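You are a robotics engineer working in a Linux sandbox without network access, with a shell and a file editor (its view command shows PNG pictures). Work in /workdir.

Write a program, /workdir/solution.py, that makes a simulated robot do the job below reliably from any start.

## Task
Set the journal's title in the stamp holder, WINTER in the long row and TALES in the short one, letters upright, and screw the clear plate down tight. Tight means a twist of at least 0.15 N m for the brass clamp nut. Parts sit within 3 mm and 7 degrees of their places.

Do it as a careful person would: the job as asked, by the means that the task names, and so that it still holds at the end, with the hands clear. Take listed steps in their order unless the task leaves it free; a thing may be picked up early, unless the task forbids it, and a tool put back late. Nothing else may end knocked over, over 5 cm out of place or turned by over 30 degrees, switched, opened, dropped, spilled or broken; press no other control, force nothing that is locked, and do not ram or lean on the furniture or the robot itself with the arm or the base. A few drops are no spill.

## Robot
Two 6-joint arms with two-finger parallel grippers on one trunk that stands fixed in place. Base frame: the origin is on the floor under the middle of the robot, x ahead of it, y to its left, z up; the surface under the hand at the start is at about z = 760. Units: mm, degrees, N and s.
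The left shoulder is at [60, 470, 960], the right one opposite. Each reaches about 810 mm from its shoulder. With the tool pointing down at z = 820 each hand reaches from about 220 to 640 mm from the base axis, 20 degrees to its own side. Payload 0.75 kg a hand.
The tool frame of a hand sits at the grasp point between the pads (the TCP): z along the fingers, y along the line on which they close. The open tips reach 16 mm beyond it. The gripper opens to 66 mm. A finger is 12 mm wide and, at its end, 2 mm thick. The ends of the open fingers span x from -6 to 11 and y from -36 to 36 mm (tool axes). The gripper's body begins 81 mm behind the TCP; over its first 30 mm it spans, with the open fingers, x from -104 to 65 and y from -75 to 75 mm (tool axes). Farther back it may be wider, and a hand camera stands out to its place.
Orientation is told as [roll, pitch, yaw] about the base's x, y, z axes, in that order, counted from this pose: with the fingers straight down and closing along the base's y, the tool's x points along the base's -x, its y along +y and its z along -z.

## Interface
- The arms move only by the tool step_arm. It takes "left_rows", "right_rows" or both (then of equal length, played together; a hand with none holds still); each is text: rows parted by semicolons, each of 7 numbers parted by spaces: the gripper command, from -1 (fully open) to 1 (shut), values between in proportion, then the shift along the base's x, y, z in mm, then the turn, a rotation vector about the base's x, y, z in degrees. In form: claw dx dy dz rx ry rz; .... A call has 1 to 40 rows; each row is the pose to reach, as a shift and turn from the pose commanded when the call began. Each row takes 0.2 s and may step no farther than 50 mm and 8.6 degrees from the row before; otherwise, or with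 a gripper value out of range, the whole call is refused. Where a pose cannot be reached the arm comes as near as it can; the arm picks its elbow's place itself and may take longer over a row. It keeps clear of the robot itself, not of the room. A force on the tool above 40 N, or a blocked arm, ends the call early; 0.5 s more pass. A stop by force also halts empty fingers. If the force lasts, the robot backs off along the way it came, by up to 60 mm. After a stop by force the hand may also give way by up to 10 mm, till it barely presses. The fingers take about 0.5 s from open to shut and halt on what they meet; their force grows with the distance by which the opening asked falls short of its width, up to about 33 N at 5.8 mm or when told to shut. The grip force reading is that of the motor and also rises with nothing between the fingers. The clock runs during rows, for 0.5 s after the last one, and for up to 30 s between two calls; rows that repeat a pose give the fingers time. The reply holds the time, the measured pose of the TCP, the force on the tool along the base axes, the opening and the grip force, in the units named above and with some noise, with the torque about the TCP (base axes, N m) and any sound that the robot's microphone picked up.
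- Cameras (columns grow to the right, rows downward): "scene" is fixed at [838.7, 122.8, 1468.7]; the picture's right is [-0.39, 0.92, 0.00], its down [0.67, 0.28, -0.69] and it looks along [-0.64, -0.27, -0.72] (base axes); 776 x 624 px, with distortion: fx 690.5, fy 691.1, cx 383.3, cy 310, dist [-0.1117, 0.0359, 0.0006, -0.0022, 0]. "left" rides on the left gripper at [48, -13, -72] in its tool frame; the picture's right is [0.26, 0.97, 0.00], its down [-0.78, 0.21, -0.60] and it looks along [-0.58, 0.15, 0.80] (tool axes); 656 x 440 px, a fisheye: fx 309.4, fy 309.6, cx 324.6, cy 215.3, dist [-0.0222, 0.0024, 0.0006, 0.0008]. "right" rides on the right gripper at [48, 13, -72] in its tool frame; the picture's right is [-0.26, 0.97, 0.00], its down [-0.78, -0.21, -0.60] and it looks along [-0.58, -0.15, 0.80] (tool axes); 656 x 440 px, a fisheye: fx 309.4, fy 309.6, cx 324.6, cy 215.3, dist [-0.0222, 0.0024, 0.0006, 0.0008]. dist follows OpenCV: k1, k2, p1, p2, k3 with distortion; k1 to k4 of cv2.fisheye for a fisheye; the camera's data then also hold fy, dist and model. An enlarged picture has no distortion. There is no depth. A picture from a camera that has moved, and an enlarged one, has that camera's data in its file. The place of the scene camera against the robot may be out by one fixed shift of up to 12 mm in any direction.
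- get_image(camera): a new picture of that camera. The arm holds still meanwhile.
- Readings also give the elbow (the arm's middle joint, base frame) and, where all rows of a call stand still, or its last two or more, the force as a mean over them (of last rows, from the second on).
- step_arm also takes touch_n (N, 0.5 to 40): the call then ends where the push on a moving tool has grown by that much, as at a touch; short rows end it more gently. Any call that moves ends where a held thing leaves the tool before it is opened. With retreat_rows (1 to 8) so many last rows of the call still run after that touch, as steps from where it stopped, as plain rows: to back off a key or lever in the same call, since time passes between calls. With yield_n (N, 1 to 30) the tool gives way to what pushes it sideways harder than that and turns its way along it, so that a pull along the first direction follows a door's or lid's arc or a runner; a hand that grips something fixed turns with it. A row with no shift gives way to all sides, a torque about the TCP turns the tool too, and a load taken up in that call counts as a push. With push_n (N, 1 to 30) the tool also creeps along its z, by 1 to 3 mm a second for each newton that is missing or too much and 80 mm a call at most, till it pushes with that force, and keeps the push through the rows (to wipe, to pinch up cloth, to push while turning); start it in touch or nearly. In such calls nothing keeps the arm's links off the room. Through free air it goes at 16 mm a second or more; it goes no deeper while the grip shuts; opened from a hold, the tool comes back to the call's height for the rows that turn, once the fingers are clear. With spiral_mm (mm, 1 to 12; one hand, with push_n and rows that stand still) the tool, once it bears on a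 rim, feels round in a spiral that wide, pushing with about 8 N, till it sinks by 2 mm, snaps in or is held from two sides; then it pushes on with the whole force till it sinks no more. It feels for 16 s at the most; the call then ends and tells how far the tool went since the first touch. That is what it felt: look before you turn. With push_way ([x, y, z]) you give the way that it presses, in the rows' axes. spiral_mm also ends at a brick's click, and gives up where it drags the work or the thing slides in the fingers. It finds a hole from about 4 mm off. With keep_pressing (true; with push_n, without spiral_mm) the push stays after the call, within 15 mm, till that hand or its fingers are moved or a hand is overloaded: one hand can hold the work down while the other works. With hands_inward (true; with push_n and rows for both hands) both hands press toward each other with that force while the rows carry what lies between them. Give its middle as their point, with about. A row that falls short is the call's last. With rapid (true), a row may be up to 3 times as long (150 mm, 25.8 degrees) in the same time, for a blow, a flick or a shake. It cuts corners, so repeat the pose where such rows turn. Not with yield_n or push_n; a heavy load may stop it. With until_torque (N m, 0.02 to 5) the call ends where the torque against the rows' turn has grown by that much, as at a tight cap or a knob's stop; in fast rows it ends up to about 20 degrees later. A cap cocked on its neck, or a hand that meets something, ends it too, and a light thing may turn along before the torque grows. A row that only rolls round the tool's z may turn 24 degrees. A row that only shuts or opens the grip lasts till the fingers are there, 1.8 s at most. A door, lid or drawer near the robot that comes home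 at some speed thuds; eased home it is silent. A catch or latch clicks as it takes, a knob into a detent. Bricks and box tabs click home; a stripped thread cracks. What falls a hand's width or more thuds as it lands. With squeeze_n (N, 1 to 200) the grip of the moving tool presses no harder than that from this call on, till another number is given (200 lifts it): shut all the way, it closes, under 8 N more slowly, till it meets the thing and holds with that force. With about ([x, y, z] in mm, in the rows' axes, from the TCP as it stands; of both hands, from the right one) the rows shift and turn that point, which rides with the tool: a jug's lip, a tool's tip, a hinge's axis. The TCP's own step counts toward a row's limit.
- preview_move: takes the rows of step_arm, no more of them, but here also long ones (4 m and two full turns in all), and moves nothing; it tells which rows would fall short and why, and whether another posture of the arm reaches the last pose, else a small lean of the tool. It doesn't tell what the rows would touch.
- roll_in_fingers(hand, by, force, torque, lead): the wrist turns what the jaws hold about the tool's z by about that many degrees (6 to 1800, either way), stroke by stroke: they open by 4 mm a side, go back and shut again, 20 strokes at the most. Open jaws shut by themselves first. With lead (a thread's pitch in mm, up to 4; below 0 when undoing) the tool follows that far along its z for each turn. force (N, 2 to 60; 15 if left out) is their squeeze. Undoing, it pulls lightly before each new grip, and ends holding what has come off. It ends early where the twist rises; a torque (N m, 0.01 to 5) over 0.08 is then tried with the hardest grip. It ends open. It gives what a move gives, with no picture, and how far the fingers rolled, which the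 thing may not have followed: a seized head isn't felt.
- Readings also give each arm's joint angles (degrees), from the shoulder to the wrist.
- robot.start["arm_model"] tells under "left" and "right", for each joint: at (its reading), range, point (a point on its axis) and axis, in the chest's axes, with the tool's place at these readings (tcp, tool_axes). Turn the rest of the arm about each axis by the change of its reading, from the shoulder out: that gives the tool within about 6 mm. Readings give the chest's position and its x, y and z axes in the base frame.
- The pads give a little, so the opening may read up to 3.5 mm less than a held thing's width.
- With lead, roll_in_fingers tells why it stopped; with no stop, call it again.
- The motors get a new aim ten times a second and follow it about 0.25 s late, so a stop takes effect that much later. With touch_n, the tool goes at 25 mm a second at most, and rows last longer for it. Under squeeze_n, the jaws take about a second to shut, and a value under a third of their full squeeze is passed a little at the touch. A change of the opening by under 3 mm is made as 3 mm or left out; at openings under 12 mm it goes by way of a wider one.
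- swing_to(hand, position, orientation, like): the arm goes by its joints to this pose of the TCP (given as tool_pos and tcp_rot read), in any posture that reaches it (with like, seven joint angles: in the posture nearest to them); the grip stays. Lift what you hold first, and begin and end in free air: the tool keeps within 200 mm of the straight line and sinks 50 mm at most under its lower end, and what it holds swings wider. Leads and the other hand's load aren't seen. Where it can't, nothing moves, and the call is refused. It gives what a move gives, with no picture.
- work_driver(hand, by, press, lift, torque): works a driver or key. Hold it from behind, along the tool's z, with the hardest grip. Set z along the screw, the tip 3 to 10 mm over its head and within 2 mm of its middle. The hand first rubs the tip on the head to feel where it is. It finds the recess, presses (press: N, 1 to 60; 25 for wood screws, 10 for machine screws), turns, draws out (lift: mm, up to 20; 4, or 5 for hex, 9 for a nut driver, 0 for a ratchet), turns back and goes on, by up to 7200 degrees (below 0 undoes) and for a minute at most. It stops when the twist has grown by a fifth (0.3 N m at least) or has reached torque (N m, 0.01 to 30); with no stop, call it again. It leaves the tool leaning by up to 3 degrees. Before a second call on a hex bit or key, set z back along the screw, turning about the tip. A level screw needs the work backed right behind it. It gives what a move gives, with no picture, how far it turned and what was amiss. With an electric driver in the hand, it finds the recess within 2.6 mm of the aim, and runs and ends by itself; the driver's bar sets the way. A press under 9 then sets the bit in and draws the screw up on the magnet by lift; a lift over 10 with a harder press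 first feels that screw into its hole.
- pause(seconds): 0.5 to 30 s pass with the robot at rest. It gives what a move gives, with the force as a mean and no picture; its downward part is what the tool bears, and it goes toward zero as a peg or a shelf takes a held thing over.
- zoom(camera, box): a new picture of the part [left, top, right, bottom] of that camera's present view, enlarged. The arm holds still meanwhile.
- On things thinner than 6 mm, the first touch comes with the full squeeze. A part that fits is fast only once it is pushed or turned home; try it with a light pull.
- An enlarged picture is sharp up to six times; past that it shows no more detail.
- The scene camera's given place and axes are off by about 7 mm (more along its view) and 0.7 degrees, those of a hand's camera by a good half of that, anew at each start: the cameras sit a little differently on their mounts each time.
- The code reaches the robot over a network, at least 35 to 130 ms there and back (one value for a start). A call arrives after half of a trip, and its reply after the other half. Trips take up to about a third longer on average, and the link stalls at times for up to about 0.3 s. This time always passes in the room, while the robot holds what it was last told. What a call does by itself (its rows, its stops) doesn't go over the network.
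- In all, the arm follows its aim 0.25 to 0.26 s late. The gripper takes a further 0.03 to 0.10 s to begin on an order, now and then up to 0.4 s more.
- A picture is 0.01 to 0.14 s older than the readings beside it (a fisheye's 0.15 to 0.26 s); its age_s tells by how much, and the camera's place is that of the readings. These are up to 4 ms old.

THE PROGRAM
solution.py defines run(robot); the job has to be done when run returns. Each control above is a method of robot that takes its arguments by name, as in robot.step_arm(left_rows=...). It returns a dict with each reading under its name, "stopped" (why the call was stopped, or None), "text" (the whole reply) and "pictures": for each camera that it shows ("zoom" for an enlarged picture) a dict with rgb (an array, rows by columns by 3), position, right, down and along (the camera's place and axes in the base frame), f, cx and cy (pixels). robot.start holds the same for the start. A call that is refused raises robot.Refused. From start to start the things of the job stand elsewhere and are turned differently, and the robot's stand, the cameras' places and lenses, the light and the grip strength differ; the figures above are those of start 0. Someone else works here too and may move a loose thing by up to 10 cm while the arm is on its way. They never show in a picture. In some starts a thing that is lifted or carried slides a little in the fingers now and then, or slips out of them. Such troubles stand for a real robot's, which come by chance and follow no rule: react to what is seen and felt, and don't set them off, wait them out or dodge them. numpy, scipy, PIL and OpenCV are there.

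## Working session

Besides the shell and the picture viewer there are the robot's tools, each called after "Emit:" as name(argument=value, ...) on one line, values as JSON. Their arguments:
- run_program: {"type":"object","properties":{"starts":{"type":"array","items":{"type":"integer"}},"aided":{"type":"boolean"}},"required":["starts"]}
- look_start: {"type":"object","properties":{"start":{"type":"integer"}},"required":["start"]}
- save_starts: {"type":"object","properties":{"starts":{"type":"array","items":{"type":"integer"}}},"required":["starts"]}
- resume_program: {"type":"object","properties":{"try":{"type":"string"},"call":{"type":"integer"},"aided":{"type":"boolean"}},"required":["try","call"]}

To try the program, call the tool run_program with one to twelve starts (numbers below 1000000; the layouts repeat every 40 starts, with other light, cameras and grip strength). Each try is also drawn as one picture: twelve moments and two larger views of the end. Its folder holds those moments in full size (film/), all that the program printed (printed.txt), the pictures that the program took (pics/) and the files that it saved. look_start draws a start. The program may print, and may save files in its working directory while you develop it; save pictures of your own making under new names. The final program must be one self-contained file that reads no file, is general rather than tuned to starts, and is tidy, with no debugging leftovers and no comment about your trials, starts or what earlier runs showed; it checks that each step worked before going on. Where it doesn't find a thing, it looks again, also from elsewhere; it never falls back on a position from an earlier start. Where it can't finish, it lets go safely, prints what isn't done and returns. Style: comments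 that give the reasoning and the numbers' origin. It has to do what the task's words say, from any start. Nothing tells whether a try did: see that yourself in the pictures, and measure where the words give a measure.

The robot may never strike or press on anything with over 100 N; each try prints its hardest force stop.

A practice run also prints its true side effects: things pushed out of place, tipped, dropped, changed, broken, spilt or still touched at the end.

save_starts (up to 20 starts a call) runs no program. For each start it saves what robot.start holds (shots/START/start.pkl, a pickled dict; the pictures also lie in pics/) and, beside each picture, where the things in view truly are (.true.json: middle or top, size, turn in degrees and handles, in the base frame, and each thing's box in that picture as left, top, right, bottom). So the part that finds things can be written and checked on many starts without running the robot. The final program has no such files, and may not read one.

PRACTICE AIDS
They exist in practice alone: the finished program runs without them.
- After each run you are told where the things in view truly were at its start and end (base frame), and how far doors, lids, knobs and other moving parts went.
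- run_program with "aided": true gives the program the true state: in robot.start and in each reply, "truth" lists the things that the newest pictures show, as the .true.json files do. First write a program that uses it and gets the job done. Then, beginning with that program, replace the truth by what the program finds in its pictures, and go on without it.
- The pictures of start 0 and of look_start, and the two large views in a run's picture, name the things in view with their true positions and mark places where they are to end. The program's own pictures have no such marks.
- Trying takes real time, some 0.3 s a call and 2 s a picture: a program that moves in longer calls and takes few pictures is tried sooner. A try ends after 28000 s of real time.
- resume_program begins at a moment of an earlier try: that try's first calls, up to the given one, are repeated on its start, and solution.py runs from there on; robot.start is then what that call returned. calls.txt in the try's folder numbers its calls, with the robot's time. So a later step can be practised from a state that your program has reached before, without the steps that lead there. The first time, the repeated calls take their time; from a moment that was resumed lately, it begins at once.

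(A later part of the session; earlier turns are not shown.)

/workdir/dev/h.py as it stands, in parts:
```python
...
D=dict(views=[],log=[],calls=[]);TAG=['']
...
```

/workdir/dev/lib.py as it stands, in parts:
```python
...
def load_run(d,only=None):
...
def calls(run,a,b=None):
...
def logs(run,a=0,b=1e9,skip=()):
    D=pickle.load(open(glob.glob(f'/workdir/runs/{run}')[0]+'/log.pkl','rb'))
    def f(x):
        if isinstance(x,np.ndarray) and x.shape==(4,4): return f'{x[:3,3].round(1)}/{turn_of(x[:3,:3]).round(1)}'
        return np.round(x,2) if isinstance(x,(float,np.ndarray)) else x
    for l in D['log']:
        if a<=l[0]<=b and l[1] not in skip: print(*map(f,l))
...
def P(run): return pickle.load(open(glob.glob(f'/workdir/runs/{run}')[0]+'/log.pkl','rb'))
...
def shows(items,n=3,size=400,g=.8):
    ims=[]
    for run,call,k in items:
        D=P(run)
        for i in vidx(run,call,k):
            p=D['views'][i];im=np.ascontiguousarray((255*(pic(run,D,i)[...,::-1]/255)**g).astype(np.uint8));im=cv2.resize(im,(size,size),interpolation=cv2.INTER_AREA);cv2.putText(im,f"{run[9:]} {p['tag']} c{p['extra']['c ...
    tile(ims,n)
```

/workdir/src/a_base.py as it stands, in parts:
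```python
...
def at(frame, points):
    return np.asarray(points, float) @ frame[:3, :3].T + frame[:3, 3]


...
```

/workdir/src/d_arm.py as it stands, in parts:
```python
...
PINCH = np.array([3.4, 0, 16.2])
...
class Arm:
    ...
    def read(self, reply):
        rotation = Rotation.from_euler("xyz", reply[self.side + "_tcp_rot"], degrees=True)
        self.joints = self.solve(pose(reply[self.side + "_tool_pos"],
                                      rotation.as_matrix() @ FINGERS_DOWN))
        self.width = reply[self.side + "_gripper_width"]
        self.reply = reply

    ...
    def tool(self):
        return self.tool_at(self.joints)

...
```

Emit:
run_program(starts=[102,108,90,116,104,101,118,115])

```text
start 102: the program ran to its end; ended at 2204 s after 1143 calls; force stops 0; side effects: none; picture: runs/027_start102/film.png
truly, at the start (base frame, mm): letter a stamp middle [466.0, 103.0, 787.0], turned -90.0 degrees; letter e stamp middle [466.0, 35.0, 787.0], turned -90.0 degrees; letter e stamp middle [498.0, 15.0, 781.0], turned -144.0 degrees; letter i stamp middle [420.0, 103.0, 787.0], turned -90.0 degrees; letter l stamp middle [420.0, 69.0, 787.0], turned -90.0 degrees; letter n stamp middle [542.0, 21.0, 781.0], turned -41.0 degrees; letter r stamp middle [374.0, 103.0, 787.0], turned -90.0 degrees; letter s stamp middle [374.0, 69.0, 787.0], turned -90.0 degrees; letter t stamp middle [374.0, 35.0, 787.0], turned -90.0 degrees; letter t stamp middle [374.0, 1.0, 787.0], turned -90.0 degrees; letter w stamp middle [374.0, -33.0, 787.0], turned -90.0 degrees; clear clamp plate middle [420.0, -435.0, 779.0], turned -96.0 degrees; brass clamp nut middle [358.0, -393.0, 775.0], turned -96.0 degrees; brass clamp nut middle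 [517.0, -458.0, 767.0], turned 141.0 degrees; stamp holder middle [490.0, -190.0, 793.0], turned -90.0 degrees; letter p stamp middle [420.0, -33.0, 787.0], turned -90.0 degrees
truly, at the end (base frame, mm): letter a stamp middle [472.0, -171.0, 789.0], turned -90.0 degrees; letter e stamp middle [509.0, -214.0, 789.0], turned -90.0 degrees; letter e stamp middle [473.0, -206.0, 789.0], turned -89.0 degrees; letter i stamp middle [508.0, -163.0, 789.0], turned -90.0 degrees; letter l stamp middle [473.0, -189.0, 789.0], turned -90.0 degrees; letter n stamp middle [508.0, -180.0, 789.0], turned -90.0 degrees; letter r stamp middle [509.0, -231.0, 789.0], turned -90.0 degrees; letter s stamp middle [472.0, -223.0, 789.0], turned -90.0 degrees; letter t stamp middle [472.0, -155.0, 789.0], turned -90.0 degrees; letter t stamp middle [509.0, -198.0, 789.0], turned -89.0 degrees; letter w stamp middle [508.0, -146.0, 789.0], turned -90.0 degrees; clear clamp plate middle [489.0, -189.0, 813.0], turned 90.0 degrees; brass clamp nut middle [491.0, -265.0, 824.0], turned 177.0 degrees; brass clamp nut middle [490.0, -113.0, 822.0], turned -34.0 degrees; small parts board middle [392.0, -431.0, 768.0], turned -96.0 degrees; stamp holder middle [490.0, -189.0, 793.0], turned -90.0 degrees
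truly, parts that move: journal cover turns from 0 (shut) to 192 (open) degrees: -0 at the start, -0 to -0 on the way, -0 at the end
Trouble: a nut is not where it should be.
The title is set and clamped.

start 108: the program ran to its end; ended at 4933 s after 2631 calls; force stops 0; side effects: none; picture: runs/027_start108/film.png
truly, at the start (base frame, mm): letter a stamp middle [516.0, 153.0, 787.0], turned -90.0 degrees; letter e stamp middle [547.0, 152.0, 781.0], turned 3.0 degrees; letter e stamp middle [594.0, 59.0, 781.0], turned -58.0 degrees; letter i stamp middle [470.0, 153.0, 787.0], turned -90.0 degrees; letter l stamp middle [470.0, 119.0, 787.0], turned -90.0 degrees; letter n stamp middle [556.0, 65.0, 781.0], turned 66.0 degrees; letter r stamp middle [424.0, 153.0, 787.0], turned -90.0 degrees; letter s stamp middle [424.0, 119.0, 787.0], turned -90.0 degrees; letter t stamp middle [424.0, 85.0, 787.0], turned -90.0 degrees; letter t stamp middle [424.0, 51.0, 787.0], turned -90.0 degrees; letter w stamp middle [424.0, 17.0, 787.0], turned -90.0 degrees; clear clamp plate middle [472.0, -368.0, 779.0], turned -90.0 degrees; brass clamp nut middle [404.0, -451.0, 775.0], turned 137.0 degrees; brass clamp nut middle [547.0, -408.0, 767.0], turned 116.0 degrees; letter o stamp middle [470.0, 51.0, 787.0], turned -90.0 degrees; stamp holder middle [540.0, -140.0, 793.0], turned -90.0 degrees
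truly, at the end (base frame, mm): letter a stamp middle [444.0, -166.0, 789.0], turned -52.0 degrees; letter e stamp middle [464.0, -193.0, 789.0], turned -52.0 degrees; letter e stamp middle [499.0, -177.0, 789.0], turned -53.0 degrees; letter i stamp middle [467.0, -137.0, 789.0], turned -52.0 degrees; letter l stamp middle [454.0, -179.0, 789.0], turned -52.0 degrees; letter n stamp middle [478.0, -150.0, 789.0], turned -52.0 degrees; letter r stamp middle [509.0, -191.0, 789.0], turned -52.0 degrees; letter s stamp middle [475.0, -206.0, 789.0], turned -53.0 degrees; letter t stamp middle [488.0, -164.0, 789.0], turned -52.0 degrees; letter t stamp middle [433.0, -152.0, 789.0], turned -52.0 degrees; letter w stamp middle [457.0, -123.0, 789.0], turned -52.0 degrees; clear clamp plate middle [468.0, -169.0, 813.0], turned 128.0 degrees; brass clamp nut middle [515.0, -228.0, 823.0], turned 76.0 degrees; brass clamp nut middle [422.0, -108.0, 822.0], turned 77.0 degrees; small parts board middle [444.0, -370.0, 768.0], turned -90.0 degrees; stamp holder middle [468.0, -168.0, 793.0], turned -52.0 degrees
truly, parts that move: journal cover turns from 0 (shut) to 192 (open) degrees: -0 at the start, -0 to -0 on the way, -0 at the end
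Trouble: a stamp (N) is not where it should be.
Trouble: the right arm did not get there: stopped in row 8 (right hand): the held thing left the tool; the commanded pose is now the measured one.
Trouble: the right arm did not get there: stopped in row 7 (right hand): the held thing left the tool; the commanded pose is now the measured one.
Trouble: the right arm did not get there: stopped in row 8 (right hand): the held thing left the tool; the commanded pose is now the measured one.
Trouble: the right arm did not get there: stopped in row 4 (right hand): the held thing left the tool; the commanded pose is now the measured one.
Trouble: the right arm did not get there: stopped in row 6 (right hand): the held thing left the tool; the commanded pose is now the measured one.
Trouble: the right arm did not get there: stopped in row 7 (right hand): the held thing left the tool; the commanded pose is now the measured one.
The title is set and clamped.

start 90: the program ran to its end; ended at 2393 s after 1228 calls; force stops 0; side effects: none; picture: runs/027_start90/film.png
truly, at the start (base frame, mm): letter a stamp middle [406.0, 156.0, 787.0], turned -91.0 degrees; letter e stamp middle [405.0, 88.0, 787.0], turned -91.0 degrees; letter e stamp middle [493.0, 61.0, 781.0], turned -24.0 degrees; letter i stamp middle [360.0, 156.0, 787.0], turned -91.0 degrees; letter l stamp middle [360.0, 122.0, 787.0], turned -91.0 degrees; letter n stamp middle [450.0, 116.0, 781.0], turned 8.0 degrees; letter r stamp middle [453.0, 61.0, 767.0], turned -4.0 degrees; letter s stamp middle [314.0, 123.0, 787.0], turned -91.0 degrees; letter t stamp middle [481.0, 160.0, 781.0], turned -88.0 degrees; letter t stamp middle [313.0, 55.0, 787.0], turned -91.0 degrees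; letter w stamp middle [312.0, 21.0, 787.0], turned -91.0 degrees; clear clamp plate middle [380.0, -351.0, 779.0], turned -90.0 degrees; brass clamp nut middle [309.0, -428.0, 775.0], turned 22.0 degrees; brass clamp nut middle [457.0, -386.0, 767.0], turned -23.0 degrees; letter o stamp middle [359.0, 54.0, 787.0], turned -91.0 degrees; letter d stamp middle [406.0, 122.0, 787.0], turned -91.0 degrees
truly, at the end (base frame, mm): letter a stamp middle [425.0, -123.0, 789.0], turned -91.0 degrees; letter e stamp middle [459.0, -167.0, 789.0], turned -92.0 degrees; letter e stamp middle [424.0, -157.0, 789.0], turned -91.0 degrees; letter i stamp middle [461.0, -116.0, 789.0], turned -92.0 degrees; letter l stamp middle [425.0, -140.0, 789.0], turned -92.0 degrees; letter n stamp middle [460.0, -133.0, 789.0], turned -92.0 degrees; letter r stamp middle [459.0, -184.0, 789.0], turned -92.0 degrees; letter s stamp middle [424.0, -175.0, 789.0], turned -91.0 degrees; letter t stamp middle [425.0, -106.0, 789.0], turned -92.0 degrees; letter t stamp middle [460.0, -150.0, 789.0], turned -92.0 degrees; letter w stamp middle [461.0, -98.0, 789.0], turned -92.0 degrees; clear clamp plate middle [442.0, -141.0, 813.0], turned 88.0 degrees; brass clamp nut middle [440.0, -217.0, 823.0], turned 23.0 degrees; brass clamp nut middle [445.0, -65.0, 823.0], turned -82.0 degrees; small parts board middle [352.0, -351.0, 768.0], turned -90.0 degrees; letter d stamp middle [405.0, 122.0, 787.0], turned -91.0 degrees
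truly, parts that move: journal cover turns from 0 (shut) to 192 (open) degrees: -0 at the start, -0 to -0 on the way, -0 at the end; third journal page turns from 0 (shut) to 178 (open) degrees: -0 at the start, -0 to -0 on the way, -0 at the end; front leaf of the bethlehem card turns from 0 (shut) to 180 (open) degrees: -0 at the start, -0 to -0 on the way, -0 at the end
Trouble: the fingers shut to 0 mm, not to 14.
The title is set and clamped.

start 116: the program ran to its end; ended at 2279 s after 1213 calls; force stops 0; side effects: none; picture: runs/027_start116/film.png
truly, at the start (base frame, mm): letter a stamp middle [446.0, 151.0, 781.0], turned -98.0 degrees; letter e stamp middle [416.0, 135.0, 787.0], turned -90.0 degrees; letter e stamp middle [470.0, 203.0, 781.0], turned -67.0 degrees; letter i stamp middle [370.0, 203.0, 787.0], turned -90.0 degrees; letter l stamp middle [370.0, 169.0, 787.0], turned -90.0 degrees; letter n stamp middle [488.0, 101.0, 781.0], turned 82.0 degrees; letter r stamp middle [324.0, 203.0, 787.0], turned -90.0 degrees; letter s stamp middle [324.0, 169.0, 787.0], turned -90.0 degrees; letter t stamp middle [324.0, 135.0, 787.0], turned -90.0 degrees; letter t stamp middle [324.0, 101.0, 787.0], turned -90.0 degrees; letter w stamp middle [324.0, 67.0, 787.0], turned -90.0 degrees; clear clamp plate middle [388.0, -325.0, 779.0], turned -90.0 degrees; brass clamp nut middle [322.0, -290.0, 775.0], turned -90.0 degrees; brass clamp nut middle [457.0, -285.0, 767.0], turned -2.0 degrees; letter d stamp middle [416.0, 169.0, 787.0], turned -90.0 degrees; letter o stamp middle [370.0, 101.0, 787.0], turned -90.0 degrees
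truly, at the end (base frame, mm): letter a stamp middle [408.0, -79.0, 789.0], turned -82.0 degrees; letter e stamp middle [412.0, -113.0, 789.0], turned -82.0 degrees; letter e stamp middle [449.0, -117.0, 789.0], turned -81.0 degrees; letter i stamp middle [442.0, -66.0, 789.0], turned -82.0 degrees; letter l stamp middle [410.0, -96.0, 789.0], turned -82.0 degrees; letter n stamp middle [444.0, -83.0, 789.0], turned -82.0 degrees; letter r stamp middle [452.0, -134.0, 789.0], turned -82.0 degrees; letter s stamp middle [415.0, -130.0, 789.0], turned -82.0 degrees; letter t stamp middle [405.0, -62.0, 789.0], turned -82.0 degrees; letter t stamp middle [447.0, -100.0, 789.0], turned -82.0 degrees; letter w stamp middle [440.0, -49.0, 789.0], turned -82.0 degrees; clear clamp plate middle [427.0, -94.0, 813.0], turned 98.0 degrees; brass clamp nut middle [439.0, -169.0, 823.0], turned -103.0 degrees; brass clamp nut middle [417.0, -19.0, 823.0], turned -24.0 degrees; small parts board middle [360.0, -325.0, 768.0], turned -90.0 degrees; letter d stamp middle [416.0, 168.0, 787.0], turned -90.0 degrees
truly, parts that move: journal cover turns from 0 (shut) to 192 (open) degrees: -0 at the start, -0 to -0 on the way, -0 at the end; front leaf of the bethlehem card turns from 0 (shut) to 180 (open) degrees: -0 at the start, -0 to -0 on the way, -0 at the end
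The title is set and clamped.

start 104: the program ran to its end; ended at 2300 s after 1279 calls; force stops 0; side effects: none; picture: runs/027_start104/film.png
truly, at the start (base frame, mm): letter a stamp middle [445.0, 149.0, 781.0], turned 99.0 degrees; letter e stamp middle [473.0, 80.0, 781.0], turned 155.0 degrees; letter e stamp middle [416.0, 51.0, 787.0], turned -90.0 degrees; letter i stamp middle [370.0, 153.0, 787.0], turned -90.0 degrees; letter l stamp middle [370.0, 119.0, 787.0], turned -90.0 degrees; letter n stamp middle [370.0, 85.0, 787.0], turned -90.0 degrees; letter r stamp middle [324.0, 153.0, 787.0], turned -90.0 degrees; letter s stamp middle [324.0, 119.0, 787.0], turned -90.0 degrees; letter t stamp middle [324.0, 85.0, 787.0], turned -90.0 degrees; letter t stamp middle [324.0, 51.0, 787.0], turned -90.0 degrees; letter w stamp middle [306.0, -40.0, 767.0], turned 78.0 degrees; clear clamp plate middle [388.0, -375.0, 779.0], turned -90.0 degrees; brass clamp nut middle [308.0, -333.0, 775.0], turned 141.0 degrees; brass clamp nut middle [316.0, -432.0, 775.0], turned -5.0 degrees; stamp holder middle [440.0, -140.0, 793.0], turned -90.0 degrees; letter d stamp middle [416.0, 119.0, 787.0], turned -90.0 degrees
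truly, at the end (base frame, mm): letter a stamp middle [419.0, -125.0, 789.0], turned -91.0 degrees; letter e stamp middle [419.0, -159.0, 789.0], turned -90.0 degrees; letter e stamp middle [455.0, -168.0, 789.0], turned -90.0 degrees; letter i stamp middle [455.0, -117.0, 789.0], turned -90.0 degrees; letter l stamp middle [419.0, -142.0, 789.0], turned -91.0 degrees; letter n stamp middle [455.0, -134.0, 789.0], turned -91.0 degrees; letter r stamp middle [454.0, -185.0, 789.0], turned -91.0 degrees; letter s stamp middle [419.0, -176.0, 789.0], turned -90.0 degrees; letter t stamp middle [419.0, -108.0, 789.0], turned -91.0 degrees; letter t stamp middle [455.0, -151.0, 789.0], turned -91.0 degrees; letter w stamp middle [455.0, -99.0, 789.0], turned -91.0 degrees; clear clamp plate middle [436.0, -142.0, 813.0], turned 89.0 degrees; brass clamp nut middle [438.0, -66.0, 822.0], turned -33.0 degrees; brass clamp nut middle [436.0, -218.0, 823.0], turned -41.0 degrees; small parts board middle [360.0, -375.0, 768.0], turned -90.0 degrees; pink journaling card middle [512.0, 495.0, 760.0], turned -93.0 degrees
truly, parts that move: journal cover turns from 0 (shut) to 192 (open) degrees: -0 at the start, -0 to -0 on the way, -0 at the end; third journal page turns from 0 (shut) to 178 (open) degrees: -0 at the start, -0 to -0 on the way, -0 at the end; front leaf of the bethlehem card turns from 0 (shut) to 180 (open) degrees: -0 at the start, -0 to -0 on the way, -0 at the end
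The title is set and clamped.

start 101: the program ran to its end; ended at 1933 s after 1002 calls; force stops 0; side effects: none; picture: runs/027_start101/film.png
truly, at the start (base frame, mm): letter a stamp middle [416.0, 53.0, 787.0], turned -90.0 degrees; letter e stamp middle [416.0, -15.0, 787.0], turned -90.0 degrees; letter e stamp middle [482.0, -45.0, 781.0], turned 1.0 degrees; letter i stamp middle [370.0, 53.0, 787.0], turned -90.0 degrees; letter l stamp middle [370.0, 19.0, 787.0], turned -90.0 degrees; letter n stamp middle [370.0, -15.0, 787.0], turned -90.0 degrees; letter r stamp middle [324.0, 53.0, 787.0], turned -90.0 degrees; letter s stamp middle [324.0, 19.0, 787.0], turned -90.0 degrees; letter t stamp middle [471.0, 46.0, 767.0], turned 81.0 degrees; letter t stamp middle [446.0, -12.0, 781.0], turned 15.0 degrees; letter w stamp middle [274.0, -11.0, 767.0], turned -28.0 degrees; clear clamp plate middle [374.0, -482.0, 779.0], turned -84.0 degrees; brass clamp nut middle [446.0, -441.0, 767.0], turned -68.0 degrees; brass clamp nut middle [316.0, -555.0, 775.0], turned 35.0 degrees; letter o stamp middle [370.0, -49.0, 787.0], turned -90.0 degrees; letter d stamp middle [416.0, 19.0, 787.0], turned -90.0 degrees
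truly, at the end (base frame, mm): letter a stamp middle [421.0, -222.0, 789.0], turned -90.0 degrees; letter e stamp middle [421.0, -256.0, 789.0], turned -90.0 degrees; letter e stamp middle [458.0, -265.0, 789.0], turned -90.0 degrees; letter i stamp middle [457.0, -214.0, 789.0], turned -90.0 degrees; letter l stamp middle [421.0, -240.0, 789.0], turned -90.0 degrees; letter n stamp middle [457.0, -231.0, 789.0], turned -90.0 degrees; letter r stamp middle [458.0, -283.0, 789.0], turned -89.0 degrees; letter s stamp middle [422.0, -274.0, 789.0], turned -89.0 degrees; letter t stamp middle [421.0, -205.0, 789.0], turned -90.0 degrees; letter t stamp middle [458.0, -248.0, 789.0], turned -90.0 degrees; letter w stamp middle [457.0, -197.0, 789.0], turned -90.0 degrees; clear clamp plate middle [439.0, -239.0, 813.0], turned 90.0 degrees; brass clamp nut middle [439.0, -163.0, 822.0], turned 138.0 degrees; brass clamp nut middle [440.0, -315.0, 823.0], turned -5.0 degrees; small parts board middle [346.0, -485.0, 768.0], turned -84.0 degrees; stamp holder middle [440.0, -239.0, 793.0], turned -90.0 degrees
truly, parts that move: journal cover turns from 0 (shut) to 192 (open) degrees: -0 at the start, -0 to -0 on the way, -0 at the end; front leaf of the bethlehem card turns from 0 (shut) to 180 (open) degrees: -0 at the start, -0 to -0 on the way, -0 at the end
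The title is set and clamped.

start 118: the program ran to its end; ended at 2269 s after 1171 calls; force stops 0; side effects: none; picture: runs/027_start118/film.png
truly, at the start (base frame, mm): letter a stamp middle [456.0, 111.0, 787.0], turned -88.0 degrees; letter e stamp middle [458.0, 43.0, 787.0], turned -88.0 degrees; letter e stamp middle [540.0, 32.0, 781.0], turned -142.0 degrees; letter i stamp middle [495.0, 51.0, 781.0], turned 74.0 degrees; letter l stamp middle [502.0, 127.0, 767.0], turned 122.0 degrees; letter n stamp middle [412.0, 41.0, 787.0], turned -88.0 degrees; letter r stamp middle [364.0, 107.0, 787.0], turned -88.0 degrees; letter s stamp middle [365.0, 73.0, 787.0], turned -88.0 degrees; letter t stamp middle [502.0, 19.0, 781.0], turned -46.0 degrees; letter t stamp middle [368.0, 5.0, 787.0], turned -88.0 degrees; letter w stamp middle [369.0, -29.0, 787.0], turned -88.0 degrees; clear clamp plate middle [438.0, -425.0, 779.0], turned -90.0 degrees; brass clamp nut middle [516.0, -398.0, 767.0], turned -52.0 degrees; brass clamp nut middle [358.0, -427.0, 775.0], turned -110.0 degrees; letter d stamp middle [457.0, 77.0, 787.0], turned -88.0 degrees; letter o stamp middle [414.0, 7.0, 787.0], turned -88.0 degrees
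truly, at the end (base frame, mm): letter a stamp middle [476.0, -173.0, 789.0], turned -92.0 degrees; letter e stamp middle [510.0, -217.0, 789.0], turned -92.0 degrees; letter e stamp middle [474.0, -207.0, 789.0], turned -92.0 degrees; letter i stamp middle [513.0, -166.0, 789.0], turned -92.0 degrees; letter l stamp middle [476.0, -190.0, 789.0], turned -92.0 degrees; letter n stamp middle [511.0, -183.0, 789.0], turned -92.0 degrees; letter r stamp middle [509.0, -234.0, 789.0], turned -92.0 degrees; letter s stamp middle [474.0, -224.0, 789.0], turned -92.0 degrees; letter t stamp middle [476.0, -156.0, 789.0], turned -92.0 degrees; letter t stamp middle [511.0, -200.0, 789.0], turned -92.0 degrees; letter w stamp middle [513.0, -149.0, 789.0], turned -92.0 degrees; clear clamp plate middle [494.0, -190.0, 813.0], turned 88.0 degrees; brass clamp nut middle [496.0, -115.0, 823.0], turned -64.0 degrees; brass clamp nut middle [490.0, -267.0, 822.0], turned -4.0 degrees; small parts board middle [410.0, -425.0, 768.0], turned -90.0 degrees; stamp holder middle [493.0, -191.0, 793.0], turned -92.0 degrees
truly, parts that move: journal cover turns from 0 (shut) to 192 (open) degrees: -0 at the start, -0 to -0 on the way, -0 at the end
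The title is set and clamped.

start 115: the program ran to its end; ended at 8056 s after 4292 calls; force stops 0; side effects: none; picture: runs/027_start115/film.png
truly, at the start (base frame, mm): letter a stamp middle [393.0, 105.0, 787.0], turned -91.0 degrees; letter e stamp middle [392.0, 37.0, 787.0], turned -91.0 degrees; letter e stamp middle [392.0, 3.0, 787.0], turned -91.0 degrees; letter i stamp middle [347.0, 105.0, 787.0], turned -91.0 degrees; letter l stamp middle [450.0, 49.0, 767.0], turned -80.0 degrees; letter n stamp middle [498.0, 8.0, 781.0], turned -92.0 degrees; letter r stamp middle [301.0, 106.0, 787.0], turned -91.0 degrees; letter s stamp middle [300.0, 72.0, 787.0], turned -91.0 degrees; letter t stamp middle [300.0, 38.0, 787.0], turned -91.0 degrees; letter t stamp middle [300.0, 4.0, 787.0], turned -91.0 degrees; letter w stamp middle [308.0, -61.0, 781.0], turned -92.0 degrees; clear clamp plate middle [388.0, -425.0, 779.0], turned -90.0 degrees; brass clamp nut middle [465.0, -484.0, 767.0], turned -100.0 degrees; brass clamp nut middle [318.0, -442.0, 775.0], turned 78.0 degrees; letter o stamp middle [346.0, 3.0, 787.0], turned -91.0 degrees; letter p stamp middle [345.0, -31.0, 787.0], turned -91.0 degrees
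truly, at the end (base frame, mm): letter a stamp middle [313.0, -210.0, 789.0], turned -92.0 degrees; letter e stamp middle [311.0, -244.0, 789.0], turned -92.0 degrees; letter e stamp middle [347.0, -254.0, 789.0], turned -92.0 degrees; letter i stamp middle [349.0, -202.0, 789.0], turned -92.0 degrees; letter l stamp middle [312.0, -227.0, 789.0], turned -92.0 degrees; letter n stamp middle [348.0, -220.0, 789.0], turned -92.0 degrees; letter r stamp middle [346.0, -271.0, 789.0], turned -92.0 degrees; letter s stamp middle [311.0, -261.0, 789.0], turned -92.0 degrees; letter t stamp middle [313.0, -193.0, 789.0], turned -92.0 degrees; letter t stamp middle [348.0, -237.0, 789.0], turned -92.0 degrees; letter w stamp middle [350.0, -185.0, 789.0], turned -92.0 degrees; clear clamp plate middle [329.0, -227.0, 813.0], turned 88.0 degrees; brass clamp nut middle [333.0, -151.0, 822.0], turned 85.0 degrees; brass clamp nut middle [327.0, -303.0, 823.0], turned 19.0 degrees; small parts board middle [360.0, -425.0, 768.0], turned -90.0 degrees; stamp holder middle [330.0, -227.0, 793.0], turned -92.0 degrees
truly, parts that move: journal cover turns from 0 (shut) to 192 (open) degrees: -0 at the start, -0 to -0 on the way, -0 at the end; front leaf of the bethlehem card turns from 0 (shut) to 180 (open) degrees: -0 at the start, -0 to -0 on the way, -0 at the end; front leaf of the gold-bordered star card turns from 0 (shut) to 180 (open) degrees: -0 at the start, -0 to -0 on the way, -0 at the end; flap of the kraft envelope turns from 0 (shut) to 180 (open) degrees: -0 at the start, -0 to -0 on the way, -0 at the end
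Trouble: the stamp met something above the table.
Trouble: the right arm did not get there: stopped in row 6 (right hand): the held thing left the tool; the commanded pose is now the measured one.
Trouble: the right arm did not get there: stopped in row 7 (right hand): the held thing left the tool; the commanded pose is now the measured one.
Trouble: the right arm did not get there: stopped in row 6 (right hand): the held thing left the tool; the commanded pose is now the measured one.
Trouble: the right arm did not get there: stopped in row 4 (right hand): the held thing left the tool; the commanded pose is now the measured one.
Trouble: the right arm did not get there: stopped in row 7 (right hand): the held thing left the tool; the commanded pose is now the measured one.
Trouble: the right arm did not get there: stopped in row 5 (right hand): the held thing left the tool; the commanded pose is now the measured one.
Trouble: the right arm did not get there: stopped in row 7 (right hand): the held thing left the tool; the commanded pose is now the measured one.
Trouble: the right arm did not get there: stopped in row 6 (right hand): the held thing left the tool; the commanded pose is now the measured one.
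Trouble: the right arm did not get there: stopped in row 7 (right hand): the held thing left the tool; the commanded pose is now the measured one.
Trouble: the right arm did not get there: stopped in row 5 (right hand): the held thing left the tool; the commanded pose is now the measured one.
Trouble: the right arm did not get there: stopped in row 6 (right hand): the held thing left the tool; the commanded pose is now the measured one.
Trouble: the right arm did not get there: stopped in row 6 (right hand): the held thing left the tool; the commanded pose is now the measured one.
Trouble: the right arm did not get there: stopped in row 6 (right hand): the held thing left the tool; the commanded pose is now the measured one.
Trouble: the right arm did not get there: stopped in row 8 (right hand): the held thing left the tool; the commanded pose is now the measured one.
Trouble: the right arm did not get there: stopped in row 6 (right hand): the held thing left the tool; the commanded pose is now the measured one.
Not done: screwing the plate down.
```

```bash
cd /workdir/dev
cat > t_a.py <<'E'
from lib import *
for s in (108,115,102,90,116,104,101,118):
    run=f'027_start{s}';D=P(run);print(run,'grip',max(c[2].get('right_finger_force',0) for c in D['calls']))
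    o=''
    for l in D['log']:
        if l[1]=='begin' and l[2]=='screw': o+=f'\n  {l[0]} screw {l[3]:.0f}:'
        if l[1]=='gap': o+=f' {l[2]:.1f}'
        if l[1]=='tight': o+=f' T{l[2]:.0f}{"" if l[6] else "?"} {np.round(l[4][-4:]*100).astype(int)}'
        if l[1]=='trouble' and o: o+=f' TROUBLE@{l[0]}'
    print('\n'.join(o[1:].split('\n')[:9]))
E
python3 t_a.py | cut -c1-330
```

```text
027_start108 grip 22.1
  996 screw 75: 6.0 5.4 4.4 3.4 3.2 2.4 1.0
  1130 screw -75: 6.6 5.8 4.7 4.0 3.2 2.4 1.2 0.5 TROUBLE@1315
  1394 screw 75: 0.8
  1414 screw -75: 0.0 TROUBLE@1446
  1530 screw 75: 1.1
  1549 screw -75: -0.2 T70? [ 5 -4  4 17] -0.3 T46? [15  7 -5 -1] -0.2 T262? [20 13 -5  0] 0.1 T46? [14  2  2  0] -0.0 T242? [13 -1 10  6] 0.2 T69? [ 5  0  5 12] -0.1 T82? [ 1 11  9 -2] -0.1 T85? [-6 12  5 -2] -0.4 0.3 T250? [ 8  0  6 18] 0.0 T152? [-2  2 21 19]
  1760 screw 75: 1.0 T266 [ 6 30 25 14]
  1800 screw -75: -0.2 T71? [ 2 -7  1 16] 0.0 TROUBLE@1844
  1927 screw 75: 0.6
027_start115 grip 21.0
  711 screw 75: 5.8 5.4 4.5 3.5 2.7 1.5 0.8
  845 screw -75: 5.2 5.0 3.6 3.4 2.3 1.1 0.2 -0.5 T208? [18 20 16  3] -0.7 T60? [ 8 15 -1 -1] -1.4 TROUBLE@1056
  1137 screw 75: 1.8 1.3 1.0
  1197 screw -75: -0.4 T98? [15 13 -4 -1] -0.7 T63? [17 11 -9 -2] -0.9 T64? [17  8  5  0] -0.7 T89? [ 9 -6  0 20] -0.8 TROUBLE@1282
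  1361 screw 75: 1.4 T80? [-2 18  4 24] 0.9
  1392 screw -75: -0.4 T85? [10 -7  4 24] -0.4 T87? [-5  8 20 18]
  1432 screw 75: 0.8 T61? [21  8  2 -4] 0.9 T208? [18 11  5 -8] 1.4 T65? [ 9 10 -4 -4] 1.0 T63? [ 4 12 -2  9] 0.8 T68? [ 9 21 22 13] 1.2 T75? [18  9  4  8] 0.6 T221? [ 9 10  6 -7] 1.3 T72? [16 14  4 12] 1.0 T79? [10 14 -3  7] 0.9 T81? [12  9  4  1] 0.6 T82? [20 13  4 10] 0.8 TROUBLE@1636
  1719 screw 75: 1.3 0.7
  1749 screw -75: -0.4 TROUBLE@1781
027_start102 grip 28.8
  670 screw 75: TROUBLE@676
  755 screw 75: 5.1 4.3 3.5 3.1 1.7 1.4 0.5
  895 screw -75: 5.9 5.1 3.6 3.3 2.2 1.5 -0.0 -0.7 T205 [ 4 20 28 29]
  1083 screw 75: 0.7 T127 [15 13 24 29]
  1116 screw -75: -0.9 T31 [ 8 22 29 24]
027_start90 grip 33.9
  858 screw 75: 6.5 5.5 4.7 3.9 2.8 2.1 1.3 1.1
  1011 screw -75: 6.9 6.3 5.1 4.0 3.3 2.5 1.4 0.8 T81 [ 6 22 22 28]
  1178 screw 75: 1.0 T69 [12 22 24 26]
  1204 screw -75: 0.5 T10 [ 0  0 20 34]
027_start116 grip 34.0
  830 screw 75: 6.4 5.7 5.0 3.9 3.1 2.4 1.4 0.4
  976 screw -75: 6.1 5.4 4.3 3.7 2.7 1.5 1.0 -0.3 T26 [16 15 24 32]
  1162 screw 75: 0.5 T51 [ 2 22 25 27]
  1188 screw -75: -0.2 T25 [ 8 -2 27 36]
027_start104 grip 24.0
  702 screw 75: 5.8 5.0 4.0 3.2 2.4 1.7 0.5
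  860 screw -75: 5.8 4.9 3.9 2.8 2.3 1.5 1.0 -0.3 T286? [16  7 18 15] -0.8 T79? [10 14 -3  4] -1.0 T77? [ 3 11 14 12] -1.2 T74? [ 1  8 20 22]
  1111 screw 75: 0.4 T249 [24 18 21 28]
  1151 screw -75: -0.6 -0.7 T74? [-6  7 21 16]
  1208 screw 75: 0.3 T104 [11 16 30 33]
  1239 screw -75: -0.6 T46? [ 19   3 -18  -4] -0.6 T72? [-8  5 28 20]
027_start101 grip 34.1
  621 screw 75: 5.7 5.1 4.0 3.4 2.1 1.9 0.8
  768 screw -75: 5.9 5.2 3.9 3.1 2.3 1.9 0.3 0.3 T177 [10 25 17 32]
  944 screw 75: 0.8 T199 [15 25 19 33]
  980 screw -75: -0.3 T4 [ 0  0  0 34]
027_start118 grip 34.0
  760 screw 75: 6.1 5.2 4.8 4.0 2.9 1.9 1.0
  911 screw -75: 6.1 6.1 4.8 3.8 3.3 1.9 1.0 0.0 T55 [21 12 21 33]
  1094 screw 75: 1.3 0.1 T56 [11 20 19 32]
  1145 screw -75: 0.6 T22 [ 0  7 -9 38]
```

```bash
cd /workdir/dev; cat > t_a.py <<'E'
from lib import *
def rolls(run):
    D,A,_=load_run(run,lambda i,p:False);A=A['right'];C=D['calls'];out=[]
    for c,nx in zip(C,C[1:]):
        n,k,r,t,_,w,aim,cm=c
        if k!='step_arm' or 'stroke' not in w: continue
        A.read(r);p=at(A.tool,PINCH)
        if 'shut' in w: p0=p;q0=A.joints[5];x0=A.tool[:3,0].copy();out.append([]);continue
        if 'roll' in w and not r['stopped']:
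            d=(p-p0)@A.tool[:3,:3]
            out[-1].append((n,A.joints[5]-q0,nx[7]['right'][1][5]-A.joints[5],r['right_torque'][2],d[0],d[1],A.width,r['right_finger_force']))
    return [np.array(o) for o in out if o]
if __name__=='__main__':
  for s in (108,115,104,90,101,118):
    R=np.vstack(rolls(f'027_start{s}'));c=np.polyfit(R[:,2],R[:,3],1);print(s,len(R),'kp,off',c,'resid',np.std(R[:,3]-np.polyval(c,R[:,2])).round(3))
  for s,a,b in ((115,960,1060),(115,1197,1260),(104,1000,1150)):
    for R in rolls(f'027_start{s}'):
        if a<R[0,0]<b: print(s,int(R[0,0]),' '.join(f'{r[1]:.0f}:{r[2]:.1f}/{r[3]*100:.0f}({r[4]:.1f})' for r in R))
E
python3 t_a.py | cut -c1-420
```

```text
108 405 kp,off [ 0.15 -0.  ] resid 0.03
115 1038 kp,off [0.15 0.01] resid 0.041
104 230 kp,off [0.15 0.  ] resid 0.03
90 128 kp,off [0.14 0.  ] resid 0.034
101 145 kp,off [0.15 0.01] resid 0.034
118 138 kp,off [0.14 0.01] resid 0.032
115 964 4:0.2/7(-0.1) 10:0.1/5(-0.2) 22:0.1/3(-0.4) 46:0.0/-2(-0.0) 71:0.0/-6(0.3) 96:0.1/-2(0.6) 121:0.0/1(0.4) 146:0.1/-1(0.9) 170:0.5/7(0.6) 195:0.2/8(0.5) 220:0.3/5(0.5) 245:0.2/8(0.2) 270:0.3/1(-0.3) 295:0.3/4(-0.4) 320:0.1/5(-0.2)
115 986 3:0.4/2(-0.0) 10:0.2/3(0.0) 22:0.1/1(-0.1) 46:0.1/-2(0.1) 71:-0.2/-5(0.6) 96:0.0/2(0.9) 121:-0.0/3(1.2) 145:0.2/-3(1.8) 170:0.1/-1(1.7) 195:0.2/8(1.9) 220:0.3/4(1.5) 245:0.3/2(1.4) 270:0.1/7(1.2) 295:0.4/8(0.5) 319:0.3/5(0.4)
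115 1009 4:0.0/8(-1.6) 10:0.1/4(-1.6) 22:0.2/3(-1.5) 46:0.5/6(-0.8) 71:0.4/8(-0.4) 95:0.6/11(0.6) 117:0.8/11(1.4) 138:1.3/19(1.7) 153:0.8/9(-0.3) 176:1.5/23(-1.1) 186:1.6/25(-1.7) 194:1.3/21(-3.1) 207:0.5/8(-5.0)
115 1030 3:1.3/22(-0.6) 9:1.0/13(-0.8) 22:0.7/20(-0.0) 35:0.3/4(0.8) 60:0.4/4(6.2)
115 1042 3:1.3/14(-0.0) 9:1.7/23(-0.1) 20:0.6/10(0.8) 42:1.0/18(-0.0) 57:0.8/11(0.2) 79:1.0/16(1.3) 96:0.5/1(0.6) 120:1.3/18(-1.2) 136:0.3/9(-1.1) 159:1.1/14(-1.2) 179:0.2/1(-1.4) 203:1.0/24(-3.5) 213:0.4/9(-3.2)
115 1214 4:0.3/5(-0.4) 9:1.6/21(-0.2) 21:0.8/10(0.3) 44:1.3/20(1.4) 57:0.9/18(2.0) 73:0.0/1(2.1) 98:0.4/4(6.6)
115 1229 4:0.4/6(0.2) 9:1.5/22(0.2) 20:0.9/16(0.6) 39:0.0/-4(1.5) 63:0.4/3(6.4)
115 1241 4:0.4/3(-0.0) 8:1.6/22(-0.1) 20:0.6/13(0.9) 41:0.6/10(1.9) 64:0.6/5(6.7)
115 1256 4:0.4/8(0.1) 9:1.5/23(0.2) 19:1.0/14(-0.3) 39:-0.1/-1(-0.1) 64:0.1/5(1.4) 88:1.4/25(4.2)
104 1020 4:0.2/4(-0.3) 10:0.1/2(-0.4) 22:-0.0/-1(-0.7) 46:0.3/6(-0.4) 71:-0.0/0(-0.0) 96:-0.0/3(0.7) 121:-0.0/2(1.4) 146:0.1/2(1.5) 170:0.2/1(2.0) 195:0.5/5(1.9) 220:0.1/4(1.6) 245:0.3/7(1.2) 269:0.2/2(1.1) 294:0.2/3(0.5) 319:0.2/2(-0.2)
104 1043 4:0.2/3(-0.1) 10:-0.1/-1(0.4) 22:0.4/4(0.4) 46:0.2/2(0.6) 71:0.1/0(0.8) 96:0.2/7(1.1) 119:0.7/11(1.2) 139:0.9/17(1.0) 153:1.2/21(1.0) 162:1.5/25(0.4) 169:1.0/19(0.8) 181:0.5/10(-0.2) 201:1.7/26(-1.1) 206:1.1/19(-0.6) 219:0.7/11(-0.4) 238:1.7/33(0.1) 241:1.5/19(0.6) 254:0.6/10(1.4) 274:1.4/21(2.5) 284:1.3/18(4.7)
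104 1071 3:0.8/16(0.2) 10:-0.2/-1(0.5) 21:1.0/13(1.3) 39:0.9/17(1.4) 54:0.2/0(2.1) 79:0.4/7(7.4)
104 1088 3:0.9/12(-0.1) 10:0.3/6(-0.2) 22:0.5/6(1.3) 46:0.6/14(1.9) 62:1.2/17(3.2) 76:0.9/15(5.7)
104 1103 3:1.1/15(-0.4) 10:0.2/0(-0.5) 22:0.2/4(0.9) 46:0.5/11(2.4) 65:1.5/23(2.8) 73:1.5/25(4.6)
104 1130 4:0.6/4(0.1) 10:0.6/4(0.1) 22:0.3/11(0.0) 42:0.5/14(0.0) 59:0.7/13(0.3) 76:0.9/13(0.4) 94:1.0/19(0.5) 106:1.0/12(0.2) 125:1.3/18(0.4) 138:1.0/14(0.3) 155:1.1/17(-0.3) 170:0.3/9(-1.2) 190:1.3/19(-1.4) 203:1.0/15(-1.4) 218:1.5/23(-1.7) 226:1.5/27(-1.5) 230:1.5/21(-1.5) 240:1.5/24(-1.3) 247:1.5/31(-1.3)
```

```bash
cd /workdir/dev; cat > t_b.py <<'E'
from t_a import *
for s,r in ((108,'027'),(115,'027'),(104,'027'),(102,'027'),(61,'026'),(90,'027'),(101,'027'),(118,'027'),(116,'027')):
    RR=rolls(f'{r}_start{s}');free=np.concatenate([R[1:,2] for R in RR[:11] if R[:,2].max()<1.2]);pk=[R[:,2].max() for R in RR if R[:,2].max()>.8]
    print(s,'F',np.median(np.vstack(RR)[:,7]).round(1),'free lag mean %.2f sd %.2f max %.2f'%(free.mean(),free.std(),free.max()),'peaks',np.round(pk,1)[:22])
E
python3 t_b.py | cut -c1-250; cat > t_c.py <<'E'
from lib import *
calls('027_start90',*(lambda n:(n-10,n))([l[0] for l in P('027_start90')['log'] if l[1]=='trouble'][0]))
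n=[l[0] for l in P('027_start115')['log'] if l[1]=='trouble'][0];calls('027_start115',n-12,n);logs('027_start115',n-40,n)
T=lambda r:[l[0] for l in P(r)['log'] if l[1]=='trouble'][0]
shows([('027_start90',T('027_start90'),1),('027_start115',T('027_start115'),2),('027_start102',T('027_start102'),1),('027_start108',T('027_start108'),2)],3,380)
E
python3 t_c.py | cut -c1-200
```

```text
108 F 20.9 free lag mean 0.26 sd 0.15 max 0.58 peaks [1.2 1.7 1.6 1.3 1.9 1.2 2.  1.1 1.  1.2 1.7 1.6 1.5 1.9 1.5 1.7 1.4 1.6 1.4 1.3 1.2 1.8]
115 F 20.0 free lag mean 0.20 sd 0.16 max 0.74 peaks [1.6 1.3 1.7 1.7 1.5 1.6 1.5 1.6 1.5 1.7 1.5 1.5 1.7 1.6 1.5 1.  1.  1.5 1.3 1.3 1.  0.9]
104 F 23.0 free lag mean 0.12 sd 0.17 max 0.61 peaks [1.7 1.  1.2 1.5 1.5 1.7 1.5 1.9 1.4 1.6]
102 F 27.8 free lag mean 0.17 sd 0.18 max 0.81 peaks [0.8 1.9 2.  2. ]
61 F 25.9 free lag mean 0.18 sd 0.17 max 0.63 peaks [1.9 1.7 2.  2. ]
90 F 33.0 free lag mean 0.23 sd 0.18 max 0.68 peaks [2.2 2.  2.4]
101 F 32.9 free lag mean 0.10 sd 0.17 max 0.49 peaks [2.1 2.2 2.4]
118 F 33.0 free lag mean 0.19 sd 0.18 max 0.67 peaks [2.3 2.  2.5]
116 F 32.9 free lag mean 0.11 sd 0.19 max 0.50 peaks [2.2 1.8 2.5]
615 step 1165.1 glide/travel/sight l [299.6 361.3 959.7] d[-0.4 -0.6 -0.3] rot0.1 w22.8 F[0.5, 0.3, -1.2] r [309.6 -34.  846. ] d[-0.9  0.4  1. ] rot0.3 w49.8 F[2.5, 5.7, 0.6] 
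617 zoom  sight/move_stamp/move_stamp 
618 step 1171.9 glide/travel/move_stamp l [299.7 361.4 959.8] d[-0.3 -0.5 -0.2] rot0.2 w22.8 F[0.7, -1.5, 0.0] r [307.7 -64.9 847.6] d[-0.3  0.1  1.8] rot0.2 w49.8 F[-0.8, -0.6, 2.4] 
619 step 1173.4 grip/grip_on/take r [307.4 -65.2 847.4] d[-0.6 -0.1  1.6] rot0.3 w22.8 F[-1.0, -0.7, -0.7] 
620 step 1176.0 glide/settle/reach_down r [309.  -65.  800.6] d[-0.4 -0.3  0.1] rot0.3 w22.8 F[0.6, -0.8, -2.2] 
621 step 1177.4 glide/lower/reach_down r [308.9 -63.9 795.2] d[-0.4  0.8  0.7] rot0.3 w22.8 F[0.1, 0.3, -0.9] 
622 step 1178.9 glide/lower/reach_down r [309.8 -63.7 789.6] d[0.5 0.9 1.1] rot0.4 w22.8 F[0.9, 1.3, -0.5] 
623 step 1180.3 glide/lower/reach_down r [310.1 -63.2 783.9] d[0.8 1.5 1.3] rot0.4 w22.8 F[0.7, 0.6, 0.9] 
624 step 1181.8 glide/lower/reach_down r [309.6 -63.6 780. ] d[0.2 1.1 1.8] rot0.4 w22.8 F[-0.3, 0.6, 0.7] 
625 step 1183.2 grip/shut/grip_on r [310.1 -63.7 779.9] d[0.7 1.  1.7] rot0.3 w0.0 F[-0.3, -0.1, -0.3] 
479 step 892.0 glide/lower/reach_down l [459.9 127.  780.3] d[-0.  -0.4  1.5] rot0.1 w23.1 F[0.8, -0.2, -0.8] r [ 300.3 -362.1  960.5] d[ 0.3 -0.2  0.5] rot0.2 w23.1 F[-0.4, 0.9, 0.8] 
480 step 893.4 grip/shut/grip_on l [459.9 127.2 780.3] d[-0.  -0.2  1.5] rot0.2 w13.2 F[1.0, -0.1, 0.2] 
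481 step 895.6 glide/take/move_stamp l [459.  128.  801.2] d[-0.9  0.6  0.4] rot0.2 w13.2 F[-0.2, -0.5, -1.1] 
482 step 904.2 glide/travel/set_down l [318.9 -62.  885.6] d[ 4.4  6.6 57.7] rot6.0 w13.2 F[-6.3, 8.8, 1.7] 
483 step 906.5 glide/travel/set_down l [313.4 -67.8 827.7] d[-1.1  0.8 -0.2] rot0.3 w12.9 F[-4.1, 5.1, -0.7] 
484 swin 907.3 swing/renew_command/travel l [313.5 -67.9 827.9] d[-1.1  0.7  0. ] rot0.2 w12.9 F[-3.7, 4.6, -1.3] 
486 zoom  set_down/move_stamp/move_stamp 
487 step 911.1 glide/set_down/move_stamp l [313.4 -70.9 808.6] d[0.7 0.4 1.2] rot0.2 w12.9 F[-2.2, 2.6, -0.1] 
488 step 912.4 glide/lower/set_down l [313.3 -70.9 806.8] d[0.6 0.4 2.4] rot0.2 w12.9 F[-1.3, 0.8, 0.3] 
489 step 913.6 glide/lower/set_down l [313.6 -71.6 806.5] d[ 0.8 -0.3  5.1] rot0.5 w12.9 F[-2.2, 1.5, 1.9] 
490 step 914.8 glide/lower/set_down l [312.8 -73.3 806.5] d[ 0.1 -2.   8.1] rot0.6 w12.9 F[-2.0, 1.6, 4.6] 
491 step 915.6 lower/set_down/move_stamp l [311.7 -72.6 806.4] d[-1.  -1.3  0.3] rot0.2 w12.9 F[2.6, -5.2, -0.3] 
465 moved None [462.5 130.2 767. ]/[-46.7  80.9  46.7] [462.5 130.2 767. ]/[-46.7  80.9  46.7]
465 move None left [462.5 130.2 767. ]/[-46.7  80.9  46.7] [-13.9   0.   -3.9]/[166.3  -0.   68.9] [308. -80. 802.]/[  -0.   -0. -120.]
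491 trouble the stamp met something above the table
491 begin withdraw 915.6 806.0
```

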